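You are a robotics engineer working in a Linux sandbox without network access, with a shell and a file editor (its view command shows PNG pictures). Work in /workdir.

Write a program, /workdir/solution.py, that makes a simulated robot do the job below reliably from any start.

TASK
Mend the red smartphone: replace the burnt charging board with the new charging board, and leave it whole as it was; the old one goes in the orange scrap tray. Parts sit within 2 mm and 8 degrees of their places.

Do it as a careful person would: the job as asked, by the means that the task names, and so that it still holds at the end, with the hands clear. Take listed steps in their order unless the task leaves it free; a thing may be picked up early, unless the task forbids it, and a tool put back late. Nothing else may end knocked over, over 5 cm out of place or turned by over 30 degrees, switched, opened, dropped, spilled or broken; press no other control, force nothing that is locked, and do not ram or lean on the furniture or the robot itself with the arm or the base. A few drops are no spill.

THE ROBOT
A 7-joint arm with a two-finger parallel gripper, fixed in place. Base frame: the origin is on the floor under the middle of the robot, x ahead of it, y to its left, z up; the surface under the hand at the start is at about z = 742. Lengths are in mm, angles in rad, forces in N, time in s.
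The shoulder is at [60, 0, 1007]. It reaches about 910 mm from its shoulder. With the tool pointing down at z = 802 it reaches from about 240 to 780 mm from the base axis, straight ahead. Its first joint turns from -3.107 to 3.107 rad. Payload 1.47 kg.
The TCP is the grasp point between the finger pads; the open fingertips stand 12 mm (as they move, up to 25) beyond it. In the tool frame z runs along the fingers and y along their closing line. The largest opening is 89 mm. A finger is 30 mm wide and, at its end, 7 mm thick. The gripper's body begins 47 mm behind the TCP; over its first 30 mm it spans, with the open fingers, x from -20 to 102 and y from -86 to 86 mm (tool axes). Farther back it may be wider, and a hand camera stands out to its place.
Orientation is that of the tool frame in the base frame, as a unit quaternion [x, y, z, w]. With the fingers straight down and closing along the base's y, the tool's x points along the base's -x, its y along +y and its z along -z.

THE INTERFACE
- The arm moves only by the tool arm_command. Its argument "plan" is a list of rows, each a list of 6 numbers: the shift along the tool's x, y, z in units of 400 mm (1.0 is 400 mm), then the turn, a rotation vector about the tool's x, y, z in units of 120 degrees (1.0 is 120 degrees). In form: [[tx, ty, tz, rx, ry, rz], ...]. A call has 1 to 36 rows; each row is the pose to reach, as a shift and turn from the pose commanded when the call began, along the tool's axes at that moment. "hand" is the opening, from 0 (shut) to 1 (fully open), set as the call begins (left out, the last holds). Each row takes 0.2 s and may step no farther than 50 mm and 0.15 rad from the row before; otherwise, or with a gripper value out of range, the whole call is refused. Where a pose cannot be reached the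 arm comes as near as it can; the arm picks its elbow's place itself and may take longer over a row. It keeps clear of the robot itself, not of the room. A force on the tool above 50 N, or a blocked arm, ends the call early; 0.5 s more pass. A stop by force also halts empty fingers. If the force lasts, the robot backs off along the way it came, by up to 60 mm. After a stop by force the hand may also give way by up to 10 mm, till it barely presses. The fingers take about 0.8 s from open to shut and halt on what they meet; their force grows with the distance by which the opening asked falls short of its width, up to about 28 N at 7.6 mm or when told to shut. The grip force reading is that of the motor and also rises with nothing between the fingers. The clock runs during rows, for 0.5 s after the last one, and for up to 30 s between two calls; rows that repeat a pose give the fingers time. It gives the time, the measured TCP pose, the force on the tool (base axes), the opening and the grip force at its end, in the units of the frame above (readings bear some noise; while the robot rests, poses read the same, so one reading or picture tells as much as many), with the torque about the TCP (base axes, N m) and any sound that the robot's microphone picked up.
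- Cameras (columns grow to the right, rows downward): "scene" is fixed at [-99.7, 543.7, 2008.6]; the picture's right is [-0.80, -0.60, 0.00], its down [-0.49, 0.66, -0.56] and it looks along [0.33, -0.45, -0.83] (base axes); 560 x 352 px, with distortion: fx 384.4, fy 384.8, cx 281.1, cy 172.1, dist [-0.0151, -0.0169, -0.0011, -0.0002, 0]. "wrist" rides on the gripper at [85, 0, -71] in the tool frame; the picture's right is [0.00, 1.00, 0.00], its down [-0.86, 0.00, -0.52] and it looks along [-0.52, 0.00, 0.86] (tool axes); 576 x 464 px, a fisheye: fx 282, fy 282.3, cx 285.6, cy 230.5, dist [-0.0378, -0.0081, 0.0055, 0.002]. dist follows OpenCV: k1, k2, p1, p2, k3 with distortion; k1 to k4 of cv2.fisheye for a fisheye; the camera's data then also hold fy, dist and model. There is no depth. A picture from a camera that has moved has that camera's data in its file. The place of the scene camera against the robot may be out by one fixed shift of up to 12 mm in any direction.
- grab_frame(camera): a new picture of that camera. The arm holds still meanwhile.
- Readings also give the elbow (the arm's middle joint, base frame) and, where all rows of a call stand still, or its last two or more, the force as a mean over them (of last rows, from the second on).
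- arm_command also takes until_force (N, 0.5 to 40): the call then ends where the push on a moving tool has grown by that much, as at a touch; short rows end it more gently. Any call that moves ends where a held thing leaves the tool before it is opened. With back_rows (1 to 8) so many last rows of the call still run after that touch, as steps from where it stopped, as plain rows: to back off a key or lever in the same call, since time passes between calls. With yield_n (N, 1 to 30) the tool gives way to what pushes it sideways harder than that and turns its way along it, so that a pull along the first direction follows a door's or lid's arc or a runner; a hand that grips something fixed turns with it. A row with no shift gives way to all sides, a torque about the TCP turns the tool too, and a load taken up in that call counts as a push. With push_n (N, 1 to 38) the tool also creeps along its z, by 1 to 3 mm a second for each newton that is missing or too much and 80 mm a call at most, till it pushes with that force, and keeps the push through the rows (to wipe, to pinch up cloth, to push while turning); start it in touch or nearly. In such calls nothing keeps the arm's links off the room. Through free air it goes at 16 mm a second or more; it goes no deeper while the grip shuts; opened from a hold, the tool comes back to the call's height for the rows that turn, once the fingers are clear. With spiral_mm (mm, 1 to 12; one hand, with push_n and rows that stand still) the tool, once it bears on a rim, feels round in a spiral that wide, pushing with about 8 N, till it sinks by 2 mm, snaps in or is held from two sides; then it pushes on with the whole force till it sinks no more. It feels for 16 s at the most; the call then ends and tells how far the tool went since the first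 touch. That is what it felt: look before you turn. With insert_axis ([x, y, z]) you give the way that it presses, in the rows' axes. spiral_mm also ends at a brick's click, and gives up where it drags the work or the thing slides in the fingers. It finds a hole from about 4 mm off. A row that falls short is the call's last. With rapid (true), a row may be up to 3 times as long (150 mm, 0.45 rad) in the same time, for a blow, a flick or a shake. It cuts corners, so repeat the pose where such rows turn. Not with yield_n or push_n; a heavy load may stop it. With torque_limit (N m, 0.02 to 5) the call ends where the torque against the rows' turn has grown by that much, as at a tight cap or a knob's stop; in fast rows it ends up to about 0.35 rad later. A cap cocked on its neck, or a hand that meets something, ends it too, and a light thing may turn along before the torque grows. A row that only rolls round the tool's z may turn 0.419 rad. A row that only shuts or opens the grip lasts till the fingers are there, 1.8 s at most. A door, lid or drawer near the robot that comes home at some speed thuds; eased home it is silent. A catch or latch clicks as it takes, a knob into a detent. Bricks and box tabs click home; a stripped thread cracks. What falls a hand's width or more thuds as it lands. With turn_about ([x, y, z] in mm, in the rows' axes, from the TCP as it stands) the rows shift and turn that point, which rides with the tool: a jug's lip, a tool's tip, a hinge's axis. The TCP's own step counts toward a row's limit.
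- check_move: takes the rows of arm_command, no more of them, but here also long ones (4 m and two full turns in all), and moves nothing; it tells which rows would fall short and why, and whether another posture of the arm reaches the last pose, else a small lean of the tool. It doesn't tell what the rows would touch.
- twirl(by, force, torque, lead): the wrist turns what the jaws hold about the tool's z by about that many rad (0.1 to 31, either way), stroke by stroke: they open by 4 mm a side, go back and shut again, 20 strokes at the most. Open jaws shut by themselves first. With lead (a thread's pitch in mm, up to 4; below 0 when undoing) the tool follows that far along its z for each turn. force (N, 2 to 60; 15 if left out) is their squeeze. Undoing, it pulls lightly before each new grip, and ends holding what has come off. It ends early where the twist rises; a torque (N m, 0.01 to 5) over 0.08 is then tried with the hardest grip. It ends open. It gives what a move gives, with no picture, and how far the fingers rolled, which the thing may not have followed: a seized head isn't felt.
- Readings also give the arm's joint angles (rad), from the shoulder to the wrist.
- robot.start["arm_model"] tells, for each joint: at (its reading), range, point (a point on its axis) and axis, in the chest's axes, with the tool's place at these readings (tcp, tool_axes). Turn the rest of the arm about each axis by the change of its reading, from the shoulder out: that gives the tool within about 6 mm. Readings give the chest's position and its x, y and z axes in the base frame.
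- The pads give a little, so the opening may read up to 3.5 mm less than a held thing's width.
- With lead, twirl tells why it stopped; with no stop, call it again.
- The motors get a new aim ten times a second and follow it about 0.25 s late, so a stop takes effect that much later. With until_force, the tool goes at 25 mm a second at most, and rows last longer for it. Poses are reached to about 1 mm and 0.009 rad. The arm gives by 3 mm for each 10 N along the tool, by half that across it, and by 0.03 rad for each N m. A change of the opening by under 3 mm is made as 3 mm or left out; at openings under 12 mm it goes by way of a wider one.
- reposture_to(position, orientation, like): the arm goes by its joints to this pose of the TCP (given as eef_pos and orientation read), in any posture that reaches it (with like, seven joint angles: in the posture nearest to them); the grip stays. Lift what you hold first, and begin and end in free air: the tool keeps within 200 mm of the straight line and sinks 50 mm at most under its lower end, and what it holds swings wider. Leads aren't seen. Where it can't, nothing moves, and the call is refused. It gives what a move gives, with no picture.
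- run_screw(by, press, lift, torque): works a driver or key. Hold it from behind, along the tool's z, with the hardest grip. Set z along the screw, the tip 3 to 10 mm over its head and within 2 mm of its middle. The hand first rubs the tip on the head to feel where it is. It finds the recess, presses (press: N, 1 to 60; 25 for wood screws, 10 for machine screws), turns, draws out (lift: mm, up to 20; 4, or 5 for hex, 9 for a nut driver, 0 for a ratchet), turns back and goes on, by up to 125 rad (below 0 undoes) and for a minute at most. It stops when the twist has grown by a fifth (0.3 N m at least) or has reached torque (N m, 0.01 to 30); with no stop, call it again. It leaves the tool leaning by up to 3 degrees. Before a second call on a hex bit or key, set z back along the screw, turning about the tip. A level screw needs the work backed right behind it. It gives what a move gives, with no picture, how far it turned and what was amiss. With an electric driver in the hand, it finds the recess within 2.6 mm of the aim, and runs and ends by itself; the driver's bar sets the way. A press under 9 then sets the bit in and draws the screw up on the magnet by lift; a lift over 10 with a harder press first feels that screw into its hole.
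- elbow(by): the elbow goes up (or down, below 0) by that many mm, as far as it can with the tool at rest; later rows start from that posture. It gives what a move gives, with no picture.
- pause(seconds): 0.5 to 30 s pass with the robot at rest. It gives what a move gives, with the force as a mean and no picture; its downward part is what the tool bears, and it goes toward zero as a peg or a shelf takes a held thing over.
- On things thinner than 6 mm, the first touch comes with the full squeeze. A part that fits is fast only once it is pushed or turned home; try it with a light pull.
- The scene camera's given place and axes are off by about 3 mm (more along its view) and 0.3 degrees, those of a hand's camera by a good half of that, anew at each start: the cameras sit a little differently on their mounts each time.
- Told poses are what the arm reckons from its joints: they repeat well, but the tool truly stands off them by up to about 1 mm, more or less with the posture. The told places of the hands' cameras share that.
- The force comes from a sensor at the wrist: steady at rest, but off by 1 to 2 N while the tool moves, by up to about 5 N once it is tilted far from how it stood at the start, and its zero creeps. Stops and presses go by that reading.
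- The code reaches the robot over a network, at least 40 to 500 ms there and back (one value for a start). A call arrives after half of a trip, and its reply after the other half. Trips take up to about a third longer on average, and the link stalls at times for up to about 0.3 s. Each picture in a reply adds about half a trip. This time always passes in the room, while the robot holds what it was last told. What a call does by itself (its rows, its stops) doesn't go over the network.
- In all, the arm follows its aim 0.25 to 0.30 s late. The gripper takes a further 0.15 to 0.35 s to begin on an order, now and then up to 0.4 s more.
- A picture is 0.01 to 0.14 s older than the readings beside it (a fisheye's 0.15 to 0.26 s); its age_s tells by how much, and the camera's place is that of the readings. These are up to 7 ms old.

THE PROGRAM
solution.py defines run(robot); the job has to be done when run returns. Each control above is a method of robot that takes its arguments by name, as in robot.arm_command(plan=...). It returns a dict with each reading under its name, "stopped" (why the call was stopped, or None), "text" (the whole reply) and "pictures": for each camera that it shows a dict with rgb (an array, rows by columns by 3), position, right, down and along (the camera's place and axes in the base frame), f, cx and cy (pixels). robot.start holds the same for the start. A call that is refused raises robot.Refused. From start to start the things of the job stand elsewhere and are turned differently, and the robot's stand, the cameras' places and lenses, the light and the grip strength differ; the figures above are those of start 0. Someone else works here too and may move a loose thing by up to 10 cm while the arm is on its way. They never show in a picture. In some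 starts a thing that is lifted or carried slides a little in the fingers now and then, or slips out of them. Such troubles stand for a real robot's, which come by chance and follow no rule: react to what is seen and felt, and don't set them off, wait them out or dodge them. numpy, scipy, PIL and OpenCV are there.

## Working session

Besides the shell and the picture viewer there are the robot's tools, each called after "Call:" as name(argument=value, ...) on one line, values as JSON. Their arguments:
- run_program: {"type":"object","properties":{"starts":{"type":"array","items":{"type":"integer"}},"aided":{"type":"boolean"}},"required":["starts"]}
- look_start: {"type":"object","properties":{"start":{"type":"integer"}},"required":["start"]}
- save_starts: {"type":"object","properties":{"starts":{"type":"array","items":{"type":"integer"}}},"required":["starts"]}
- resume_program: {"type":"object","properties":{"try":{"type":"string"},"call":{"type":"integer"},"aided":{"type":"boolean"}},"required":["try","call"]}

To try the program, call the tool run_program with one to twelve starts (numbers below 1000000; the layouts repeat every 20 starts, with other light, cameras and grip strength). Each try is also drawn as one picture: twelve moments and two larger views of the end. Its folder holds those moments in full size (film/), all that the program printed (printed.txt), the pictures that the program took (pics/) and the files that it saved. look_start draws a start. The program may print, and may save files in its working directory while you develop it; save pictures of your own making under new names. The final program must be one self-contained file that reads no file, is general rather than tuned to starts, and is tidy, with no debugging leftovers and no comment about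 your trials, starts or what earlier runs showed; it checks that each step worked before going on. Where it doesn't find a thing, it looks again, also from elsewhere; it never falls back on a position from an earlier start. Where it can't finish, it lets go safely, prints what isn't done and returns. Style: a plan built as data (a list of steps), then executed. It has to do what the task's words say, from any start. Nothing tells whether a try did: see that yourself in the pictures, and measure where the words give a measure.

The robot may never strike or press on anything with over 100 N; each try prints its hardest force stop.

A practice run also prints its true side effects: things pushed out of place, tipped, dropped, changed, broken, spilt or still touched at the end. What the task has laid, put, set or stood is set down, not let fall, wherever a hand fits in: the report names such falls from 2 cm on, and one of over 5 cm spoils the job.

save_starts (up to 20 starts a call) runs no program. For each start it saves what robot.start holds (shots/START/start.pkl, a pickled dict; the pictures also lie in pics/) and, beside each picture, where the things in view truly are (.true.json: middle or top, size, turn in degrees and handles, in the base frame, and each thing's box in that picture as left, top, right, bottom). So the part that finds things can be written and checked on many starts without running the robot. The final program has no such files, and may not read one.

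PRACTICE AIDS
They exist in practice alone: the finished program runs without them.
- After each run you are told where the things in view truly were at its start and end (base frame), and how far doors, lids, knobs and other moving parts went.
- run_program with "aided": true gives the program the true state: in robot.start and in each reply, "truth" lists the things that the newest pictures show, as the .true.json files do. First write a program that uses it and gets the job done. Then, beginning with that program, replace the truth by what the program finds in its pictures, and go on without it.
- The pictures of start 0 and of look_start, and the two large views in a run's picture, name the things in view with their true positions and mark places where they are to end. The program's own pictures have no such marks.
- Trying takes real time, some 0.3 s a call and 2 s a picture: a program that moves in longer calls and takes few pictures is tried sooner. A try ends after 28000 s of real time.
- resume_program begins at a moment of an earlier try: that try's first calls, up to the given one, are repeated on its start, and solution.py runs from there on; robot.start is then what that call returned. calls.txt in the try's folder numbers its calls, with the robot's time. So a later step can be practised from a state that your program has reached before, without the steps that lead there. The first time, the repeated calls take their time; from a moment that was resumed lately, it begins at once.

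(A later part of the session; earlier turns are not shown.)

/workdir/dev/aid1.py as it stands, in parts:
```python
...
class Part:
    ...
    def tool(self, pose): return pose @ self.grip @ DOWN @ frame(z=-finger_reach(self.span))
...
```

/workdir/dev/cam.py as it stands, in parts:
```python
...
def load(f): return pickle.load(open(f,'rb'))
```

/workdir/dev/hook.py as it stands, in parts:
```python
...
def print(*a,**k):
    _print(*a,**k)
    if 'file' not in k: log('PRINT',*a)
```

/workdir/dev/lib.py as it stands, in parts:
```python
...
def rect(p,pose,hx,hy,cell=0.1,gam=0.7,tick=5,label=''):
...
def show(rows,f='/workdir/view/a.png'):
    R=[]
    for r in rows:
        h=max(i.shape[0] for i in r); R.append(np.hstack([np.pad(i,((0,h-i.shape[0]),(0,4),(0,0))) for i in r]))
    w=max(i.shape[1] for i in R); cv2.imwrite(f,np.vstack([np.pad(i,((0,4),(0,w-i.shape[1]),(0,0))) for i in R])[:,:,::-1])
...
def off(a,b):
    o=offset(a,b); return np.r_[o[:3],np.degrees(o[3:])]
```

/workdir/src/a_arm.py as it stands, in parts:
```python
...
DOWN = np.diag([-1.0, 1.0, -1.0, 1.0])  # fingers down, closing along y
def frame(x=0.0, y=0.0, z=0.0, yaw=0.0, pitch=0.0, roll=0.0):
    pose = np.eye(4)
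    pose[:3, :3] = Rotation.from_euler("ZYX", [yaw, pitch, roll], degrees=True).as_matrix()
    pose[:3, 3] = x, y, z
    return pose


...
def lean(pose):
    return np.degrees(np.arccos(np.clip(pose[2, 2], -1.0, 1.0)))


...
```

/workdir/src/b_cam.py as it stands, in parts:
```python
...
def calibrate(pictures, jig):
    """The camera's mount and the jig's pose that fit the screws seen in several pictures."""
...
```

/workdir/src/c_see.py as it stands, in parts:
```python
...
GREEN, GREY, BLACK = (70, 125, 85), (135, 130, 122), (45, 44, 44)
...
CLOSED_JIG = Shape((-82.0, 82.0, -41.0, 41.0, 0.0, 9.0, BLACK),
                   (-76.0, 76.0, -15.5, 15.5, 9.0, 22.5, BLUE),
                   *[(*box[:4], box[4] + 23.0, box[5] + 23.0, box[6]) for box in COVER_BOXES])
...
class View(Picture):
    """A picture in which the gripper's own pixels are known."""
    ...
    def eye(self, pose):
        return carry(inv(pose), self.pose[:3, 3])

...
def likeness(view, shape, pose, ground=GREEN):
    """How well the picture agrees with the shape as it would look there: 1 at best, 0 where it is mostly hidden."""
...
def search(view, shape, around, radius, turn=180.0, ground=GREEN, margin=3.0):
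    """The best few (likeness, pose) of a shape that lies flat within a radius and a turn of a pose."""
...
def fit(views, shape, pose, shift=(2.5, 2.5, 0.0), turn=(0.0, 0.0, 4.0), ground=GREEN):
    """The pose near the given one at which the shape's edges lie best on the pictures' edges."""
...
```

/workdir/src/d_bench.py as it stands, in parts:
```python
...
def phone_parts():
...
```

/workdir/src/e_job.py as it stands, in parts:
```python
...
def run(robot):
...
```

```bash
cd /workdir/dev && cat > t_final.py <<'E'
exec(open('lib.py').read())
import json
from multiprocessing import Pool
cv2.setNumThreads(1)
M=np.eye(4); M[:3,:3]=Rotation.from_matrix(np.column_stack([[0,1,0],[-.857,0,-.515],[-.515,0,.857]])).as_matrix(); M[:3,3]=85,0,-71
def one(run):
    vs=[]
    for f in sorted(glob.glob(run+'/pics/*_wrist.png'))[1:]:
        d=json.load(open(f[:-3]+'json')); d['rgb']=cv2.imread(f)[:,:,::-1]
        c=frame(*d['position']); c[:3,:3]=Rotation.from_matrix(np.column_stack([d['right'],d['down'],d['along']])).as_matrix()
        vs.append(View(d,c@inv(M),M,89))
    jig=search(vs[0],CLOSED_JIG,frame(520,370,742),130,10,margin=10)[0][1]; jig=frame(round((jig[0,3]-20)/50)*50+20,round(jig[1,3]/50)*50,742)
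    mount,jig=calibrate(vs[2:8],jig)
    for v in vs: v.mount=mount
    P=phone_parts(); over=[i for i,v in enumerate(vs) if i>8 and v.tool[2,3]>930 and lean(v.tool@DOWN)<3]
    out=[]; tiles=[]; end=len(vs)
    for name in ('battery cover','bottom cover','battery','speaker','new board'):
        p=P[name]; seat=jig@p.seat
        # the close look taken after letting go, just before the first overview that shows the part back in place
        last=max(i for i in over if i<end and likeness(vs[i],p.shape,seat,GREY)>.33)
        k=last
        while True:
            prev=max(i for i in over if i<k)
            if likeness(vs[prev],p.shape,seat,GREY)<.33 or name in('speaker','new board') and prev<k-3: break
            k=prev
        v=vs[k-1]; o=off(seat,fit([v],p.shape,seat,ground=GREY)); out.append((round(float(norm(o[:2])),1),round(float(abs(o[5])),1),round(likeness(v,p.shape,seat,GREY),2))); end=k
        if name in('bottom cover','battery','new board'): tiles.append(rect(v,jig@frame(-38,0,27),30,32,.32,tick=500,label=run[-3:] if name=='new board' else ''))
    return run[-3:],out,np.hstack(tiles[::-1])
R=Pool(2).map(one,sorted(glob.glob('/workdir/runs/04[34]_*')),1)
for r in R: print(r[0],r[1])
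show([[r[2] for r in R[i:i+3]] for i in range(0,24,3)])
E
timeout 560 python3 t_final.py
```

```text
multiprocessing.pool.RemoteTraceback: 
"""
Traceback (most recent call last):
  File "/workdir/dev/t_final.py", line 20, in one
    last=max(i for i in over if i<end and likeness(vs[i],p.shape,seat,GREY)>.33)
ValueError: max() iterable argument is empty
"""

The above exception was the direct cause of the following exception:

Traceback (most recent call last):
  File "/workdir/dev/t_final.py", line 29, in <module>
    R=Pool(2).map(one,sorted(glob.glob('/workdir/runs/04[34]_*')),1)
ValueError: max() iterable argument is empty
```

View /workdir/view/a.png

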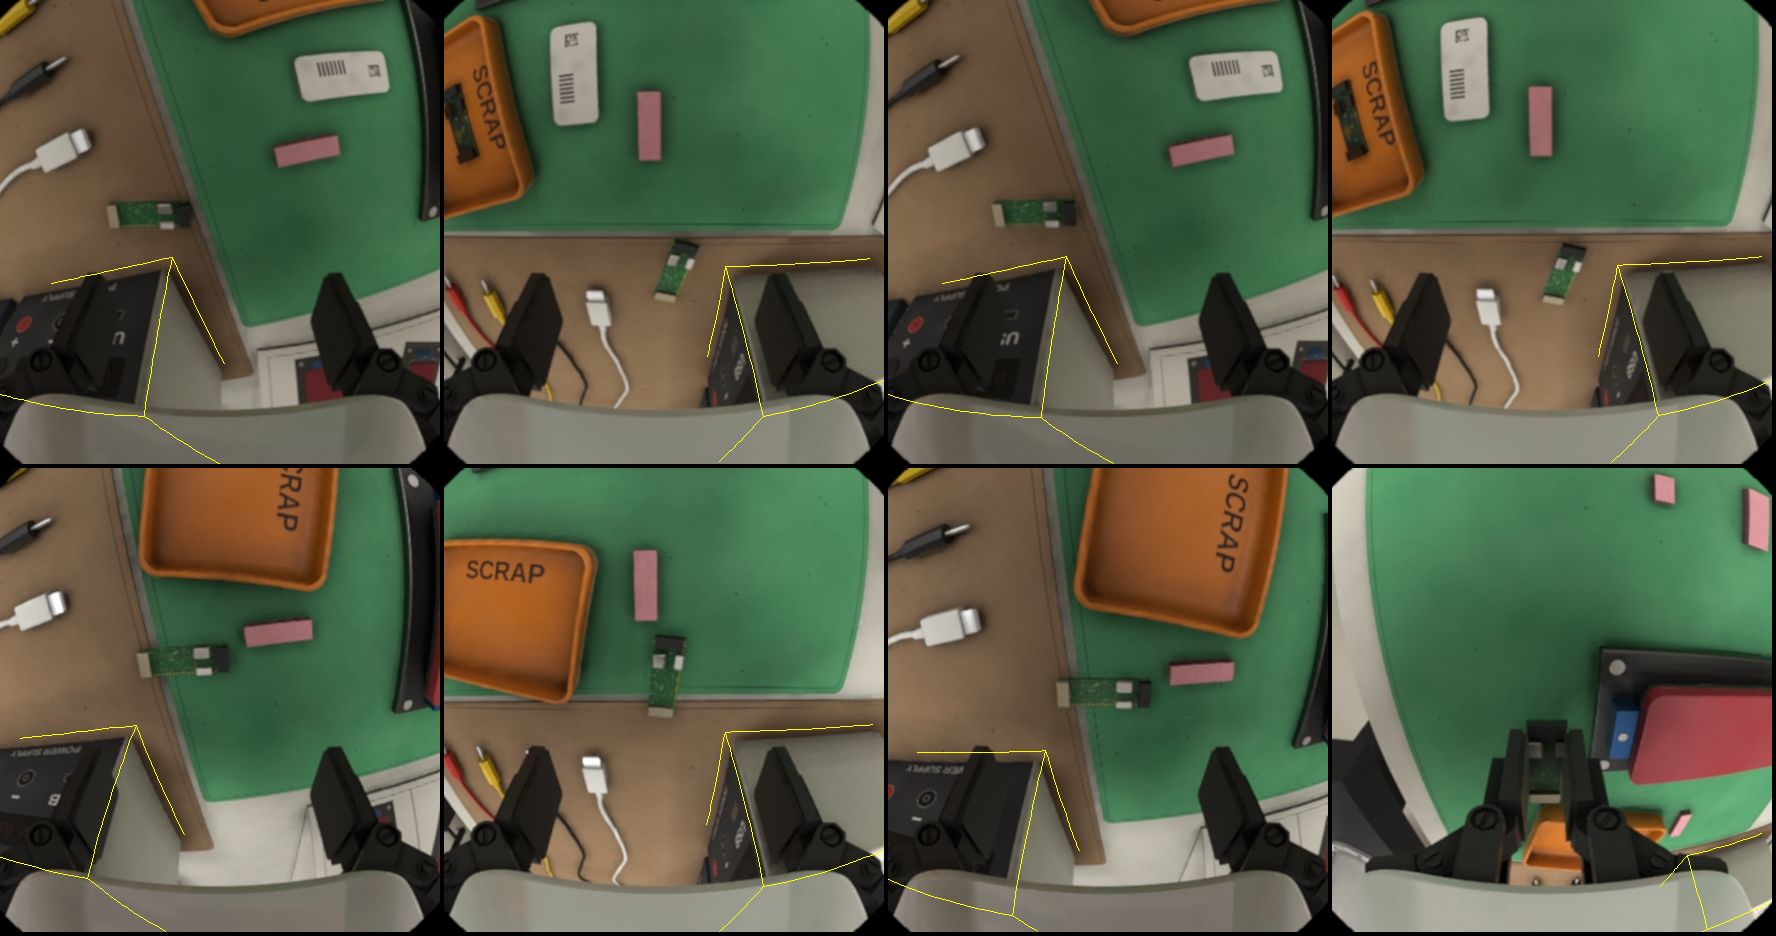

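```bash
cd /workdir && ls && cat build.sh && md5sum solution.py && wc solution.py && diff -r src bak/src043 && echo same_src; python3 -c "import ast;ast.parse(open('solution.py').read());print('parses')"; cat dev/t_final.py; ls -d */ ; ls runs 2>/dev/null | tail -5
```

```text
__pycache__
bak
build.sh
dev
pics
runs
shots
solution.py
src
start0
view
#!/bin/sh
# ./build.sh -> clean solution.py ; ./build.sh dev [extra.py] -> with logging hooks
cd /workdir; cat src/[a-z]_*.py > solution.py
if [ "$1" = dev ]; then cat dev/hook.py $2 >> solution.py; fi
python3 -m py_compile solution.py
78a7c4a14e06dcbeffab55f2feb3d339  solution.py
 1641  9719 77798 solution.py
same_src
parses
exec(open('lib.py').read())
import json
from multiprocessing import Pool
cv2.setNumThreads(1)
M=np.eye(4); M[:3,:3]=Rotation.from_matrix(np.column_stack([[0,1,0],[-.857,0,-.515],[-.515,0,.857]])).as_matrix(); M[:3,3]=85,0,-71
def one(run):
    vs=[]
    for f in sorted(glob.glob(run+'/pics/*_wrist.png'))[1:]:
        d=json.load(open(f[:-3]+'json')); d['rgb']=cv2.imread(f)[:,:,::-1]
        c=frame(*d['position']); c[:3,:3]=Rotation.from_matrix(np.column_stack([d['right'],d['down'],d['along']])).as_matrix()
        vs.append(View(d,c@inv(M),M,89))
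    jig=search(vs[0],CLOSED_JIG,frame(520,370,742),130,10,margin=10)[0][1]; jig=frame(round((jig[0,3]-20)/50)*50+20,round(jig[1,3]/50)*50,742)
    mount,jig=calibrate(vs[2:8],jig)
    for v in vs: v.mount=mount
    P=phone_parts(); over=[i for i,v in enumerate(vs) if i>8 and v.tool[2,3]>930 and lean(v.tool@DOWN)<3]
    out=[]; tiles=[]; end=len(vs)
    for name in ('battery cover','bottom cover','battery','speaker','new board'):
        p=P[name]; seat=jig@p.seat
        # the close look taken after letting go, just before the first overview that shows the part back in place
        last=max(i for i in over if i<end and likeness(vs[i],p.shape,seat,GREY)>.33)
        k=last
        while True:
            prev=max(i for i in over if i<k)
            if likeness(vs[prev],p.shape,seat,GREY)<.33 or name in('speaker','new board') and prev<k-3: break
            k=prev
        v=vs[k-1]; o=off(seat,fit([v],p.shape,seat,ground=GREY)); out.append((round(float(norm(o[:2])),1),round(float(abs(o[5])),1),round(likeness(v,p.shape,seat,GREY),2))); end=k
        if name in('bottom cover','battery','new board'): tiles.append(rect(v,jig@frame(-38,0,27),30,32,.32,tick=500,label=run[-3:] if name=='new board' else ''))
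    return run[-3:],out,np.hstack(tiles[::-1])
R=Pool(2).map(one,sorted(glob.glob('/workdir/runs/04[34]_*')),1)
for r in R: print(r[0],r[1])
show([[r[2] for r in R[i:i+3]] for i in range(0,24,3)])
__pycache__/
bak/
dev/
pics/
runs/
shots/
src/
start0/
view/
044_start418
044_start419
044_start425
044_start431
044_start439
```

```bash
cd /workdir && cat dev/lib.py; ls runs/044_start439; ls runs/044_start439/pics | head -80; cat runs/044_start439/printed.txt; ls runs/044_start439/film
```

```text
import pickle,glob,sys,os,time
exec(''.join(open(f).read() for f in sorted(glob.glob('/workdir/src/[a-e]_*.py'))))
np.set_printoptions(precision=2,suppress=True,linewidth=180)
def L(run,tag,k=0):
    fs=sorted(glob.glob(f'/workdir/runs/{run}*/*{tag}.pkl')); d=pickle.load(open(fs[k],'rb')); d['p']=Picture(d['pic'],d['mount']); return d
def rect(p,pose,hx,hy,cell=0.1,gam=0.7,tick=5,label=''):
    pts=grid(pose,hx,hy,cell); px=p.project(pts).astype(np.float32)
    im=cv2.remap(p.rgb,px[...,0],px[...,1],cv2.INTER_CUBIC); im=np.clip(im/np.percentile(im,99.5),0,1)**gam*255; im=im.astype(np.uint8).copy()
    H,W=im.shape[:2]
    for x in range(-int(hx//tick)*tick,int(hx)+1,tick):
        for y in range(-int(hy//tick)*tick,int(hy)+1,tick):
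            cv2.circle(im,(int(round(x/cell))+W//2,int(round(y/cell))+H//2),2 if x*y==0 else 1,(0,255,255),-1)
    cv2.putText(im,label,(4,14),0,.45,(255,255,0),1)
    return im
def show(rows,f='/workdir/view/a.png'):
    R=[]
    for r in rows:
        h=max(i.shape[0] for i in r); R.append(np.hstack([np.pad(i,((0,h-i.shape[0]),(0,4),(0,0))) for i in r]))
    w=max(i.shape[1] for i in R); cv2.imwrite(f,np.vstack([np.pad(i,((0,4),(0,w-i.shape[1]),(0,0))) for i in R])[:,:,::-1])
def L(run,tag,k=0):
    fs=sorted(glob.glob(f'/workdir/runs/{run}*/{tag}*.pkl')); return LF(fs[k])
def LF(f):
    d=pickle.load(open(f,'rb'))
    if 'tool' not in d: d['tool']=d['pose']
    d['p']=View(d['pic'],d['tool'],d['mount'],d['w']); d['f']=f.split('/')[-1][:-4]; return d
SH=dict(cover=COVER,bottom=BOTTOM_COVER,battery=BATTERY,speaker=SPEAKER,new=NEW_BOARD,burnt=BURNT_BOARD)
def off(a,b):
    o=offset(a,b); return np.r_[o[:3],np.degrees(o[3:])]
calls.txt
film
film.png
pics
printed.txt
solution.py
000_scene.json
000_scene.png
000_wrist.json
000_wrist.png
004_wrist.json
004_wrist.png
006_wrist.json
006_wrist.png
015_wrist.json
015_wrist.png
017_wrist.json
017_wrist.png
020_wrist.json
020_wrist.png
022_wrist.json
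022_wrist.png
025_wrist.json
025_wrist.png
029_wrist.json
029_wrist.png
031_wrist.json
031_wrist.png
034_wrist.json
034_wrist.png
036_wrist.json
036_wrist.png
039_wrist.json
039_wrist.png
041_wrist.json
041_wrist.png
044_wrist.json
044_wrist.png
046_wrist.json
046_wrist.png
049_wrist.json
049_wrist.png
051_wrist.json
051_wrist.png
054_wrist.json
054_wrist.png
056_wrist.json
056_wrist.png
059_wrist.json
059_wrist.png
062_wrist.json
062_wrist.png
064_wrist.json
064_wrist.png
067_wrist.json
067_wrist.png
070_wrist.json
070_wrist.png
072_wrist.json
072_wrist.png
075_wrist.json
075_wrist.png
077_wrist.json
077_wrist.png
080_wrist.json
080_wrist.png
082_wrist.json
082_wrist.png
085_wrist.json
085_wrist.png
088_wrist.json
088_wrist.png
090_wrist.json
090_wrist.png
093_wrist.json
093_wrist.png
095_wrist.json
095_wrist.png
098_wrist.json
098_wrist.png
100_wrist.json
100_wrist.png
102_wrist.json
102_wrist.png
105_wrist.json
105_wrist.png
The new board: it has to be taken anew.
The speaker: the fingers missed it.
The phone is whole again with the new charging board, and the burnt one lies in the scrap tray.
00_0s.png
01_23s.png
02_71s.png
03_129s.png
04_201s.png
05_278s.png
06_359s.png
07_454s.png
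08_561s.png
09_694s.png
10_822s.png
11_963s.png
```

```bash
cd /workdir && ls src; grep -n "^def \|^class \|    def " solution.py | head -150
```

```text
a_arm.py
b_cam.py
c_see.py
d_bench.py
e_job.py
17:class Trouble(Exception):
21:class Lost(Trouble):
25:class Dropped(Trouble):
34:def frame(x=0.0, y=0.0, z=0.0, yaw=0.0, pitch=0.0, roll=0.0):
41:def twist(vector):
48:def offset(start, end):
54:def carry(pose, points):
60:def raised(pose, by):
64:def at_height(pose, z):
68:def heading(pose):
72:def wrap(angle):
76:def level(pose, z=None):
80:def lean(pose):
84:def inside(points, pose, half):
89:def within(pose, other, half):
100:def finger_reach(opening):
106:def bearing(pose):
111:def wrist_turn(pose):
116:def overreach(pose):
122:def reachable(pose):
126:def inward(pose, by):
131:def drawn_in(pose):
136:def pressing(pose, depth):
141:def told_pose(reply):
147:class Arm:
150:    def __init__(self, robot):
157:    def _read(self, reply):
165:    def _call(self, control, **arguments):
172:    def latched(self):
177:    def lowest(self):
181:    def _path(self, goals, step):
196:    def _send(self, path, **options):
210:    def drive(self, *goals, step=1.5, rest=0, **options):
222:    def move(self, *goals, step=40.0, rest=0, opening=None):
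237:    def settle(self, goal, sideways=0.5, upright=0.3):
246:    def touch(self, depth, along_fingers=False):
259:    def lower(self, depth):
264:    def slide(self, goal):
269:    def ease(self):
273:    def jaws(self, opening):
277:    def reposture(self, goal):
285:def camera_mount(start):
293:class Picture:
296:    def __init__(self, data, tool, mount):
301:    def pose(self):
304:    def project(self, points):
313:    def sample(self, image, points):
318:def grid(pose, half_x, half_y, cell):
330:def find_screw(picture, place, radius):
348:def calibrate(pictures, jig):
352:    def apply(values):
357:    def residuals(values, sights):
386:class Shape:
389:    def __init__(self, *boxes):
398:    def padded(self, by):
401:    def cast(self, eye, points):
414:    def relief(self, points, margin=0.0):
420:    def paint(self, eye, points, ground):
424:    def hull(self):
430:    def outlines(self):
462:def board_shape(laminate, end_block, socket):
488:class View(Picture):
491:    def __init__(self, data, tool, mount, opening):
500:    def eye(self, pose):
503:    def shows(self, points):
510:def hues(rgb):
515:def tones(rgb):
520:def likeness(view, shape, pose, ground=GREEN):
535:def likeness_map(image, template):
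543:def search(view, shape, around, radius, turn=180.0, ground=GREEN, margin=3.0):
573:def edge_scores(view, shape, pose, steps, width, ground):
594:def fit(views, shape, pose, shift=(2.5, 2.5, 0.0), turn=(0.0, 0.0, 4.0), ground=GREEN):
614:class Clues:
617:    def __init__(self, view, shape, place, reach):
641:    def _pixels(self, poses, points):
645:    def _match(self, pixels, expected):
649:    def skin_tones(self, pose):
652:    def weigh(self, poses, blur):
669:def novelty(change, poses, blur):
675:def breed(judge, poses, shape, free, rounds, size):
689:def scatter(places, lie, tilt):
696:def turned_up(pictures, shape, place, floor_at):
717:def locate(views, pictures, shape, place, floor_at, ground):
726:    def judge(poses, blur):
742:    def right_way_round(middle, pivot):
763:class Part:
780:    def room(self):
786:def phone_parts():
809:class Bench:
812:    def __init__(self, robot):
821:    def mat(self):
825:    def in_hand(self):
828:    def lying(self, but):
834:    def clear(self, tool):
841:    def either_way(self, tool):
846:    def travel(self, goal, height=0.0, opening=None):
856:    def look(self, pose=None):
865:    def look_at(self, place, yaw=0.0, beyond=35.0, height=75.0):
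874:    def look_over(self):
879:    def overviews(self):
890:    def note_free_mat(self, view):
901:    def open_mat(self, part):
909:    def room_for(self, part, yaw):
920:    def has_room(self, part, spot):
924:    def free_spot(self, part, suits=lambda spot: True, near=None, turns=range(-180, 180, 30), ample=16):
939:    def relief(self, but, margin, clutter=0.0):
957:        def under(places):
965:    def sight_jig(self):
980:    def find_jig(self):
999:    def find_tray(self):
1001:        def guesses():
1022:    def in_tray(self, pose):
1025:    def on_jig(self, pose):
1028:    def ground_at(self, pose):
1033:    def take_stock(self):
1040:    def at_seat(self, part, shift, turn):
1044:    def confirm(self, part):
1056:    def examine(self, part, guess, change):
1067:    def sightings(self, part, view):
1079:    def seek(self, part):
1100:    def find(self, part):
1113:class Grip:
1121:def tool_for(pose, grip, span):
1126:def shut_on(bench, part, pose, span, slack=1.5):
1136:def let_go(bench, part):
1143:def take_out(bench, part):
1162:def lies_flat(bench, part):
1166:def stances(part):
1181:def finger_points(span, opening):
1188:def any_grips(bench, part, clutter):
1213:def feel_down(bench, part, tool, opening, beyond):
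1223:def take_squarely(bench, part):
1239:def take_anyhow(bench, part):
1243:    def promise(grip):
1261:def draw_clear(bench, part):
1267:    def unevenness(shift):
1288:def pick_up(bench, part):
1302:def set_down(bench, part, pose, leeway):
1318:def resting_pose(bench, part, place):
1326:def lay_aside(bench, part, suits=lambda spot: True):
1328:    def in_reach(spot):
1345:def scrap(bench, part):
1363:def is_scrapped(bench, part):
1373:def swing(part, pose):
1386:def can_swing(bench, part, pose):
1398:def stand_on_edge(bench, part):
1418:def pusher(bench, facing):
1424:def tip_over(bench, part):
1436:def turn_over(bench, part):
1450:def slide_in_hand(bench, part):
```

```bash
cd /workdir && sed -n 786,1000p solution.py; sed -n 1450,1641p solution.py
```

```text
def phone_parts():
    board_seat, board_grip = frame(-49.0, 0.0, 23.3), frame(z=1.4)
    # The speaker is taken with a lean, so that the fingers clear the board's sockets.
    speaker_grip = frame(0.0, 5.9, 2.3, yaw=-90.0, pitch=7.0)
    parts = [Part("battery cover", COVER, frame(0.0, 0.0, 23.0), frame(z=1.7), 60.0, True, "bottom cover"),
             Part("bottom cover", BOTTOM_COVER, frame(-46.6, 0.0, 25.0), frame(z=0.7), 54.7, True, "battery"),
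             Part("battery", BATTERY, frame(-12.0, 0.0, 23.3), frame(4.0, 0.0, 1.4), 50.0, False, "speaker"),
             Part("speaker", SPEAKER, frame(-50.0, -7.0, 25.0), speaker_grip, 14.8, True, "new board"),
             Part("burnt board", BURNT_BOARD, board_seat, board_grip, 50.0),
             Part("new board", NEW_BOARD, board_seat, board_grip, 50.0, seated=False)]
    return {part.name: part for part in parts}


TABLE_Z = 742.0  # roughly; the true height is felt on the phone
PHONE_TOP, TRAY_FLOOR, CLUTTER = 31.4, 4.0, 7.5  # above the mat
CLEARANCE = 38.0  # things are carried that high: over the phone, yet low enough for a slip to do no harm
LOOKOUTS = [(440, 340), (480, 100), (220, 500), (440, -200), (200, -450)]
OVERVIEWS = [(-20, -140, -90), (-60, 0, -20), (-40, 70, -90), (30, 40, -20), (-90, -110, -45)]
SCREW_VIEWS = [(-70, 0, 68, 0), (-10, 0, 108, 0), (-50, 0, 70, -90), (-10, -20, 108, -90), (-30, 0, 108, -180),
               (-50, 0, 66, 0)]
MAP_HALF, MAP_CELL = np.array([210.0, 270.0]), 2.0


class Bench:
    """What the robot knows of the workplace, and the ways in which it looks at it."""

    def __init__(self, robot):
        self.robot = robot
        self.arm = Arm(robot)
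        self.mount = camera_mount(robot.start)
        self.parts = phone_parts()
        self.jig = self.tray = None
        self.cells = self.free = self.bare = None  # points on the mat; which are free now, and which ever were

    @property
    def mat(self):
        return self.jig[2, 3]

    @property
    def in_hand(self):
        return next((part for part in self.parts.values() if part.held is not None), None)

    def lying(self, but):
        """The other parts that lie about loose."""
        return [part for part in self.parts.values() if part is not but and part.pose is not None and not part.seated]

    # ---- getting about

    def clear(self, tool):
        """Whether the hand keeps off the tall instruments beside the mat and the leaflet behind it."""
        local = inv(self.jig) @ tool
        hand = grid(local @ frame(z=25), 16, 64, 8), grid(local @ frame(41, 0, -47), 63, 90, 9)
        x, y, z = np.vstack([points.reshape(-1, 3) for points in hand]).T
        return not np.any((x > 168 + 0.3 * z) | ((x > 65) & (y < -219) & (z < 108)))

    def either_way(self, tool):
        """The tool's pose or its half turn, which grips alike, or None; the camera keeps to the robot's side."""
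        poses = sorted((tool, tool @ frame(yaw=180)), key=lambda pose: abs(wrap(heading(pose) + 40)))
        return next((pose for pose in poses if reachable(pose) and self.clear(pose)), None)

    def travel(self, goal, height=0.0, opening=None):
        """Rises, then goes over to above a pose: to that height above the mat, or as low as is safe."""
        arm, part = self.arm, self.in_hand
        hang = max(26.0, carry(part.held, part.shape.corners)[:, 2].max() if part else 0.0)
        low = self.mat + CLEARANCE + hang
        if arm.aim[2, 3] < low - 1:
            arm.move(at_height(arm.aim, low), step=12)
        arm.move(drawn_in(at_height(goal, max(low, self.mat + height))), step=22 if part else 40, rest=1,
                 opening=opening)

    def look(self, pose=None):
        if pose is not None:
            self.arm.move(drawn_in(pose), rest=1)
        data = self.robot.grab_frame(camera="wrist")["pictures"]["wrist"]
        view = View(data, self.arm.pose, self.mount, self.arm.width)
        if self.free is not None:
            self.note_free_mat(view)
        return view

    def look_at(self, place, yaw=0.0, beyond=35.0, height=75.0):
        """A picture of a place that is clear of the fingers."""
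        yaw = yaw if abs(wrist_turn(frame(*place[:3, 3], yaw))) < 160 else bearing(place) - 25
        tool = frame(*place[:2, 3], self.mat + 64, yaw) @ frame(beyond) @ DOWN
        while not self.clear(tool):
            tool[:2, 3] += 0.1 * (self.jig[:2, 3] - tool[:2, 3])
        self.travel(tool, 0.0 if self.in_hand else height)
        return self.look()

    def look_over(self):
        """A picture of the whole mat, always from the same place."""
        self.travel(self.jig @ frame(-40, 20, 0, -10) @ DOWN, 225, opening=FULL_OPENING)
        return self.look()

    def overviews(self):
        """Pictures of the mat, one after the other, each from elsewhere; a held part is kept low."""
        height, pitch = (0.0, 0.0) if self.in_hand else (180.0, 12.0)
        if not self.in_hand:
            yield self.look_over()
        for x, y, yaw in OVERVIEWS:
            self.travel(self.jig @ frame(x, y, 0.0, yaw, pitch) @ DOWN, height)
            yield self.look()

    # ---- free places on the mat

    def note_free_mat(self, view):
        ray = self.cells - view.pose[:3, 3]
        shown = view.shows(self.cells) & (norm(ray[..., :2], axis=-1) < -1.1 * ray[..., 2])
        part = self.in_hand
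        if part:
            pose = view.tool @ part.held
            shown &= ~part.shape.padded(5).cast(view.eye(pose), carry(inv(pose), self.cells))[0]
        red, green, blue = np.moveaxis(view.sample(cv2.blur(view.rgb, (2, 2)), self.cells), -1, 0)
        self.free[shown] = (green > 1.15 * np.maximum(red, blue))[shown]
        self.bare |= self.free

    def open_mat(self, part):
        """Which cells of the mat are free, or taken by nothing but this part."""
        hidden = part.held is None and inside(self.cells, part.pose, part.shape.half + 12)
        free = cv2.medianBlur(np.uint8(self.free | (self.bare & hidden)), 3)
        for other in self.lying(but=part):
            free[inside(self.cells, other.pose, other.shape.half)] = 0
        return free

    def room_for(self, part, yaw):
        """For each cell of the mat, how much bare mat would be left round the part, so turned, and the fingers."""
        free = self.open_mat(part)
        for other in self.parts.values():
            place = other.spot if other.seated else other.pose
            if other is not part and place is not None:
                free[inside(self.cells, place, other.room)] = 0
        reach = norm(part.room)
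        kernel = inside(grid(np.eye(4), reach, reach, MAP_CELL), frame(yaw=yaw - heading(self.jig)), part.room)
        return cv2.distanceTransform(cv2.erode(free, np.uint8(kernel), borderValue=0), cv2.DIST_L2, 5) * MAP_CELL

    def has_room(self, part, spot):
        cell = norm(self.cells - spot[:3, 3], axis=-1).argmin()
        return self.room_for(part, heading(spot)).flat[cell] >= 3

    def free_spot(self, part, suits=lambda spot: True, near=None, turns=range(-180, 180, 30), ample=16):
        """A suitable pose on bare mat: near a place, little turned, and with room to spare up to what is ample."""
        near = self.jig @ frame(-40) if near is None else near
        yaws = heading(self.jig) + np.array(turns, float)
        cells = self.cells[::2, ::2]
        room = np.array([self.room_for(part, yaw)[::2, ::2] for yaw in yaws])
        cost = norm(cells - near[:3, 3], axis=-1) - 6 * np.minimum(room, ample) + 0.6 * np.abs(turns)[:, None, None]
        for index in np.argsort(np.where(room >= 4, cost, np.inf), axis=None)[:np.sum(room >= 4)]:
            turn, row, column = np.unravel_index(index, cost.shape)
            spot = frame(*cells[row, column], yaws[turn])
            tool = raised(spot @ part.grip @ DOWN, 22)
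            if overreach(tool) < -22 and self.either_way(frame(6, -6) @ tool) is not None and suits(spot):
                return spot
        raise Trouble("there is no free place on the mat")

    def relief(self, but, margin, clutter=0.0):
        """A function for the height of what is known to stand under some points, but for one part.

        Things are taken as wider by a margin, and unknown ones on the mats as standing as high as the clutter.
        """
        points = grid(self.jig, *MAP_HALF, 1.0)
        unknown = cv2.resize(np.float32(~self.bare), points.shape[1::-1]).round()
        heights = self.mat + clutter * unknown * np.isfinite(MATS.relief(carry(inv(self.jig), points), -4.0))
        things = [(self.jig, OPEN_JIG)] + [(part.pose, part.shape) for part in self.parts.values()
                                           if part is not but and part.pose is not None]
        if self.tray is not None:
            heights[inside(points, self.tray, TRAY.half)] = self.mat
            things.append((self.tray, TRAY_WALLS))
        for pose, shape in things:
            near = inside(points, pose, shape.half + 3)
            top = shape.relief(carry(inv(level(pose)), points[near]), margin)
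            heights[near] = np.maximum(heights[near], carry(pose, shape.corners)[:, 2].min() + top)

        def under(places):
            cell = np.clip(carry(inv(self.jig), places)[..., :2] + MAP_HALF, 0, 2 * MAP_HALF).round().astype(int)
            return heights[cell[..., 1], cell[..., 0]]

        return under

    # ---- finding the phone and the tray

    def sight_jig(self):
        """The rough pose of the jig, in which the phone's top points away from the robot, and pictures of it."""
        for index, (x, y) in enumerate(LOOKOUTS):
            lookout = frame(x, y, TABLE_Z + 270, min(0.0, bearing(frame(x, y)) - 25), 15) @ DOWN
            if index == 0:
                self.arm.reposture(lookout)
            far = self.look(lookout)
            score, jig = search(far, CLOSED_JIG, frame(x + 40, y, TABLE_Z), 260, 85, margin=10)[0]
            if score > 0.6:
                near = self.look(frame(*jig[:3, 3]) @ frame(-50, 0, 190, -10, 10) @ DOWN)
                score, jig = search(near, CLOSED_JIG, jig, 30, 20, margin=10)[0]
                if score > 0.65:
                    return jig, [far, near]
        raise Lost("the red phone is nowhere to be seen")

    def find_jig(self):
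        """Finds the closed phone, feels its height and calibrates the camera on the jig's screws."""
        arm = self.arm
        jig, overviews = self.sight_jig()
        arm.move(jig @ frame(-20, 0, PHONE_TOP + 50) @ DOWN, opening=15, rest=1)
        if not arm.touch(45):
            raise Trouble("the phone can't be felt")
        self.jig = at_height(jig, arm.lowest - PHONE_TOP)
        self.travel(arm.aim, 80, opening=FULL_OPENING)
        views = [self.look(self.jig @ frame(*pose) @ DOWN) for pose in SCREW_VIEWS]
        self.mount, self.jig = calibrate(views, fit(views, CLOSED_JIG, self.jig, (5, 5, 0), (0, 0, 4)))
        for part in self.parts.values():
            part.pose = self.jig @ part.seat if part.seated else None
        self.cells = grid(self.jig, *MAP_HALF, MAP_CELL)
        self.free, self.bare = np.zeros((2, *self.cells.shape[:2]), bool)
        for view in overviews:
            view.mount = self.mount
            self.note_free_mat(view)

    def find_tray(self):
        """Looks for the tray from close by, and all over the mat if it is not where it was."""
def slide_in_hand(bench, part):
    """How far a picture shows the held part to have slid along the pads."""
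    view = bench.look()
    seen = fit([view], part.shape, view.tool @ part.held, (3.5, 1.0, 0), (0, 0, 1), GREY)
    return offset(view.tool, seen)[0] - part.held[0, 3]


def feel_in(arm, tool, gap):
    """Lowers the held part with a light push, and circles until it is within that gap of its depth."""
    pushed = pressing(tool, 1.2)
    arm.drive(pushed, rest=2)
    for yaw in (0.0, 0.7, -0.7):
        for radius in (0.8, 1.4):
            if arm.pose[2, 3] - tool[2, 3] < gap:
                return True
            ring = [frame(radius * np.cos(turn), radius * np.sin(turn)) @ pushed @ frame(yaw=yaw)
                    for turn in np.radians(np.arange(0, 361, 30))]
            arm.drive(*ring, pushed, rest=2)
    return arm.pose[2, 3] - tool[2, 3] < gap


def push_home(arm, idle, most):
    """Pushes straight down, step by step, until the catch takes or gives way, or the push is that hard."""
    for _ in range(20):
        push, height = arm.force - idle, arm.pose[2, 3]
        if arm.latched or push[2] > most:
            break
        arm.drive(frame(0.08 * push[0], 0.08 * push[1]) @ pressing(arm.aim, 2.0), rest=2)
        if height - arm.pose[2, 3] > 0.55 and arm.load is not None:
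            break
    arm.ease()


def press_on(bench, part):
    """Presses a part home with the tips of the shut fingers."""
    arm = bench.arm
    tool = bench.jig @ part.seat @ frame(z=part.shape.height + finger_reach(0)) @ DOWN
    bench.travel(tool, opening=0)
    arm.settle(raised(tool, 7), upright=0.6)
    idle = arm.force
    if arm.touch(10) and arm.pose[2, 3] < tool[2, 3] + 3:
        push_home(arm, idle, 40)
    bench.travel(tool, opening=part.span + 8)


def refit(bench, part):
    """Puts the held part into its seat; if that fails, the part is laid aside to be taken anew."""
    arm = bench.arm
    seat = bench.jig @ part.seat
    if part.square:
        # Shutting has centred the part between the fingers and turned it square to them.
        held = inv(tool_for(np.eye(4), part.grip, part.span))
        held = min((held, frame(yaw=180) @ held), key=lambda pose: norm(offset(pose, part.held)[3:]))
        held[[0, 2], 3] = part.held[[0, 2], 3]
        part.held, tool = held, seat @ inv(held)
        bench.travel(tool)
        arm.settle(raised(tool, 9), upright=0.6)
        if abs(slide_in_hand(bench, part)) < 1.5:
            arm.sounds, idle = "", arm.force
            if feel_in(arm, tool, 2.4 if part.snaps else 0.85):
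                push_home(arm, idle, 30 if part.snaps else 0)
                let_go(bench, part)
                part.pose = seat
                if part.snaps and not arm.latched:
                    press_on(bench, part)
                bench.find(part)
                if part.seated and (arm.latched or not part.snaps):
                    return
                raise Trouble("it does not sit in its place")
            arm.drive(raised(tool, 12), step=3)
    lay_aside(bench, part)
    raise Trouble("it has to be taken anew")


# ---------------------------------------------------------------- the job

def recover(bench, part):
    """After a mishap: gets the hand up and clear, and notes where a lost part should be sought."""
    arm = bench.arm
    if part.held is not None and arm.load is None:
        pose, seat = arm.pose @ part.held, bench.jig @ part.seat
        part.pose, part.held = seat if within(pose, seat, 4) else level(pose, bench.mat), None
    if part.held is None:
        part.seated = False
        arm.jaws(arm.width + 8)
    bench.travel(arm.aim)
    if lean(arm.aim @ DOWN) > 10:
        bench.travel(level(arm.aim) @ DOWN)


def check_beneath(bench, part):
    """Makes sure that a loose part which this one will cover is still in its place."""
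    beneath = bench.parts.get(part.covers)
    if beneath and not beneath.snaps and lies_flat(bench, part):
        bench.find(beneath)
        if not beneath.seated:
            put_in(bench, beneath)
            bench.find(part)


def move_part(bench, part, deliver):
    """Takes a part and delivers it; after a mishap it is sought and taken anew."""
    bench.take_stock()
    for attempt in range(14):
        try:
            if attempt:
                recover(bench, part)
            if part.held is None:
                if deliver is scrap and not part.seated and is_scrapped(bench, part):
                    return
                if deliver is not scrap and not part.seated:
                    bench.find(part)
                if attempt and deliver is refit:
                    check_beneath(bench, part)
                (take_out if bench.at_seat(part, 5, 10) else pick_up)(bench, part)
            face_up = lean(bench.arm.aim @ part.held) < 45
            (deliver if face_up or deliver is scrap else turn_over)(bench, part)
            if deliver is scrap or lean(part.pose) < 45:
                return
        except Lost:
            raise
        except Trouble as trouble:
            print(f"The {part.name}: {trouble}.")
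    raise Trouble(f"the {part.name} could not be moved")


def survey(bench, new_board):
    bench.find_jig()
    bench.find(new_board)
    bench.find_tray()


def keep_room_for(bench, part):
    part.spot = bench.free_spot(part)


def take_off(bench, part):
    move_part(bench, part, lay_aside)


def throw_out(bench, part):
    move_part(bench, part, scrap)


def put_in(bench, part):
    move_part(bench, part, refit)


def stand_clear(bench):
    """Sets down what is still held, and raises the empty hand."""
    part = bench.in_hand
    if part:
        try:
            lay_aside(bench, part)
        except Trouble:
            bench.arm.touch(60)
    if bench.in_hand:
        let_go(bench, part)
    if bench.jig is not None:
        bench.travel(bench.arm.aim, 150)


PLAN = [(survey, "new board"),
        (take_off, "battery cover"),
        (keep_room_for, "battery"),
        (take_off, "bottom cover"),
        (take_off, "battery"),
        (take_off, "speaker"),
        (throw_out, "burnt board"),
        (put_in, "new board"),
        (put_in, "speaker"),
        (put_in, "battery"),
        (put_in, "bottom cover"),
        (put_in, "battery cover"),
        (throw_out, "burnt board")]  # does nothing while the board is still in the tray


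def run(robot):
    bench = Bench(robot)
    for index, (action, name) in enumerate(PLAN):
        try:
            action(bench, bench.parts[name])
        except Trouble as trouble:
            left = "; ".join(f"{step.__name__.replace('_', ' ')}: {thing}" for step, thing in PLAN[index:])
            print(f"Stopped, since {trouble}. Not done: {left}.")
            break
    else:
        print("The phone is whole again with the new charging board, and the burnt one lies in the scrap tray.")
    try:
        stand_clear(bench)
    except Trouble as trouble:
        print(f"The hand could not be raised: {trouble}.")
```

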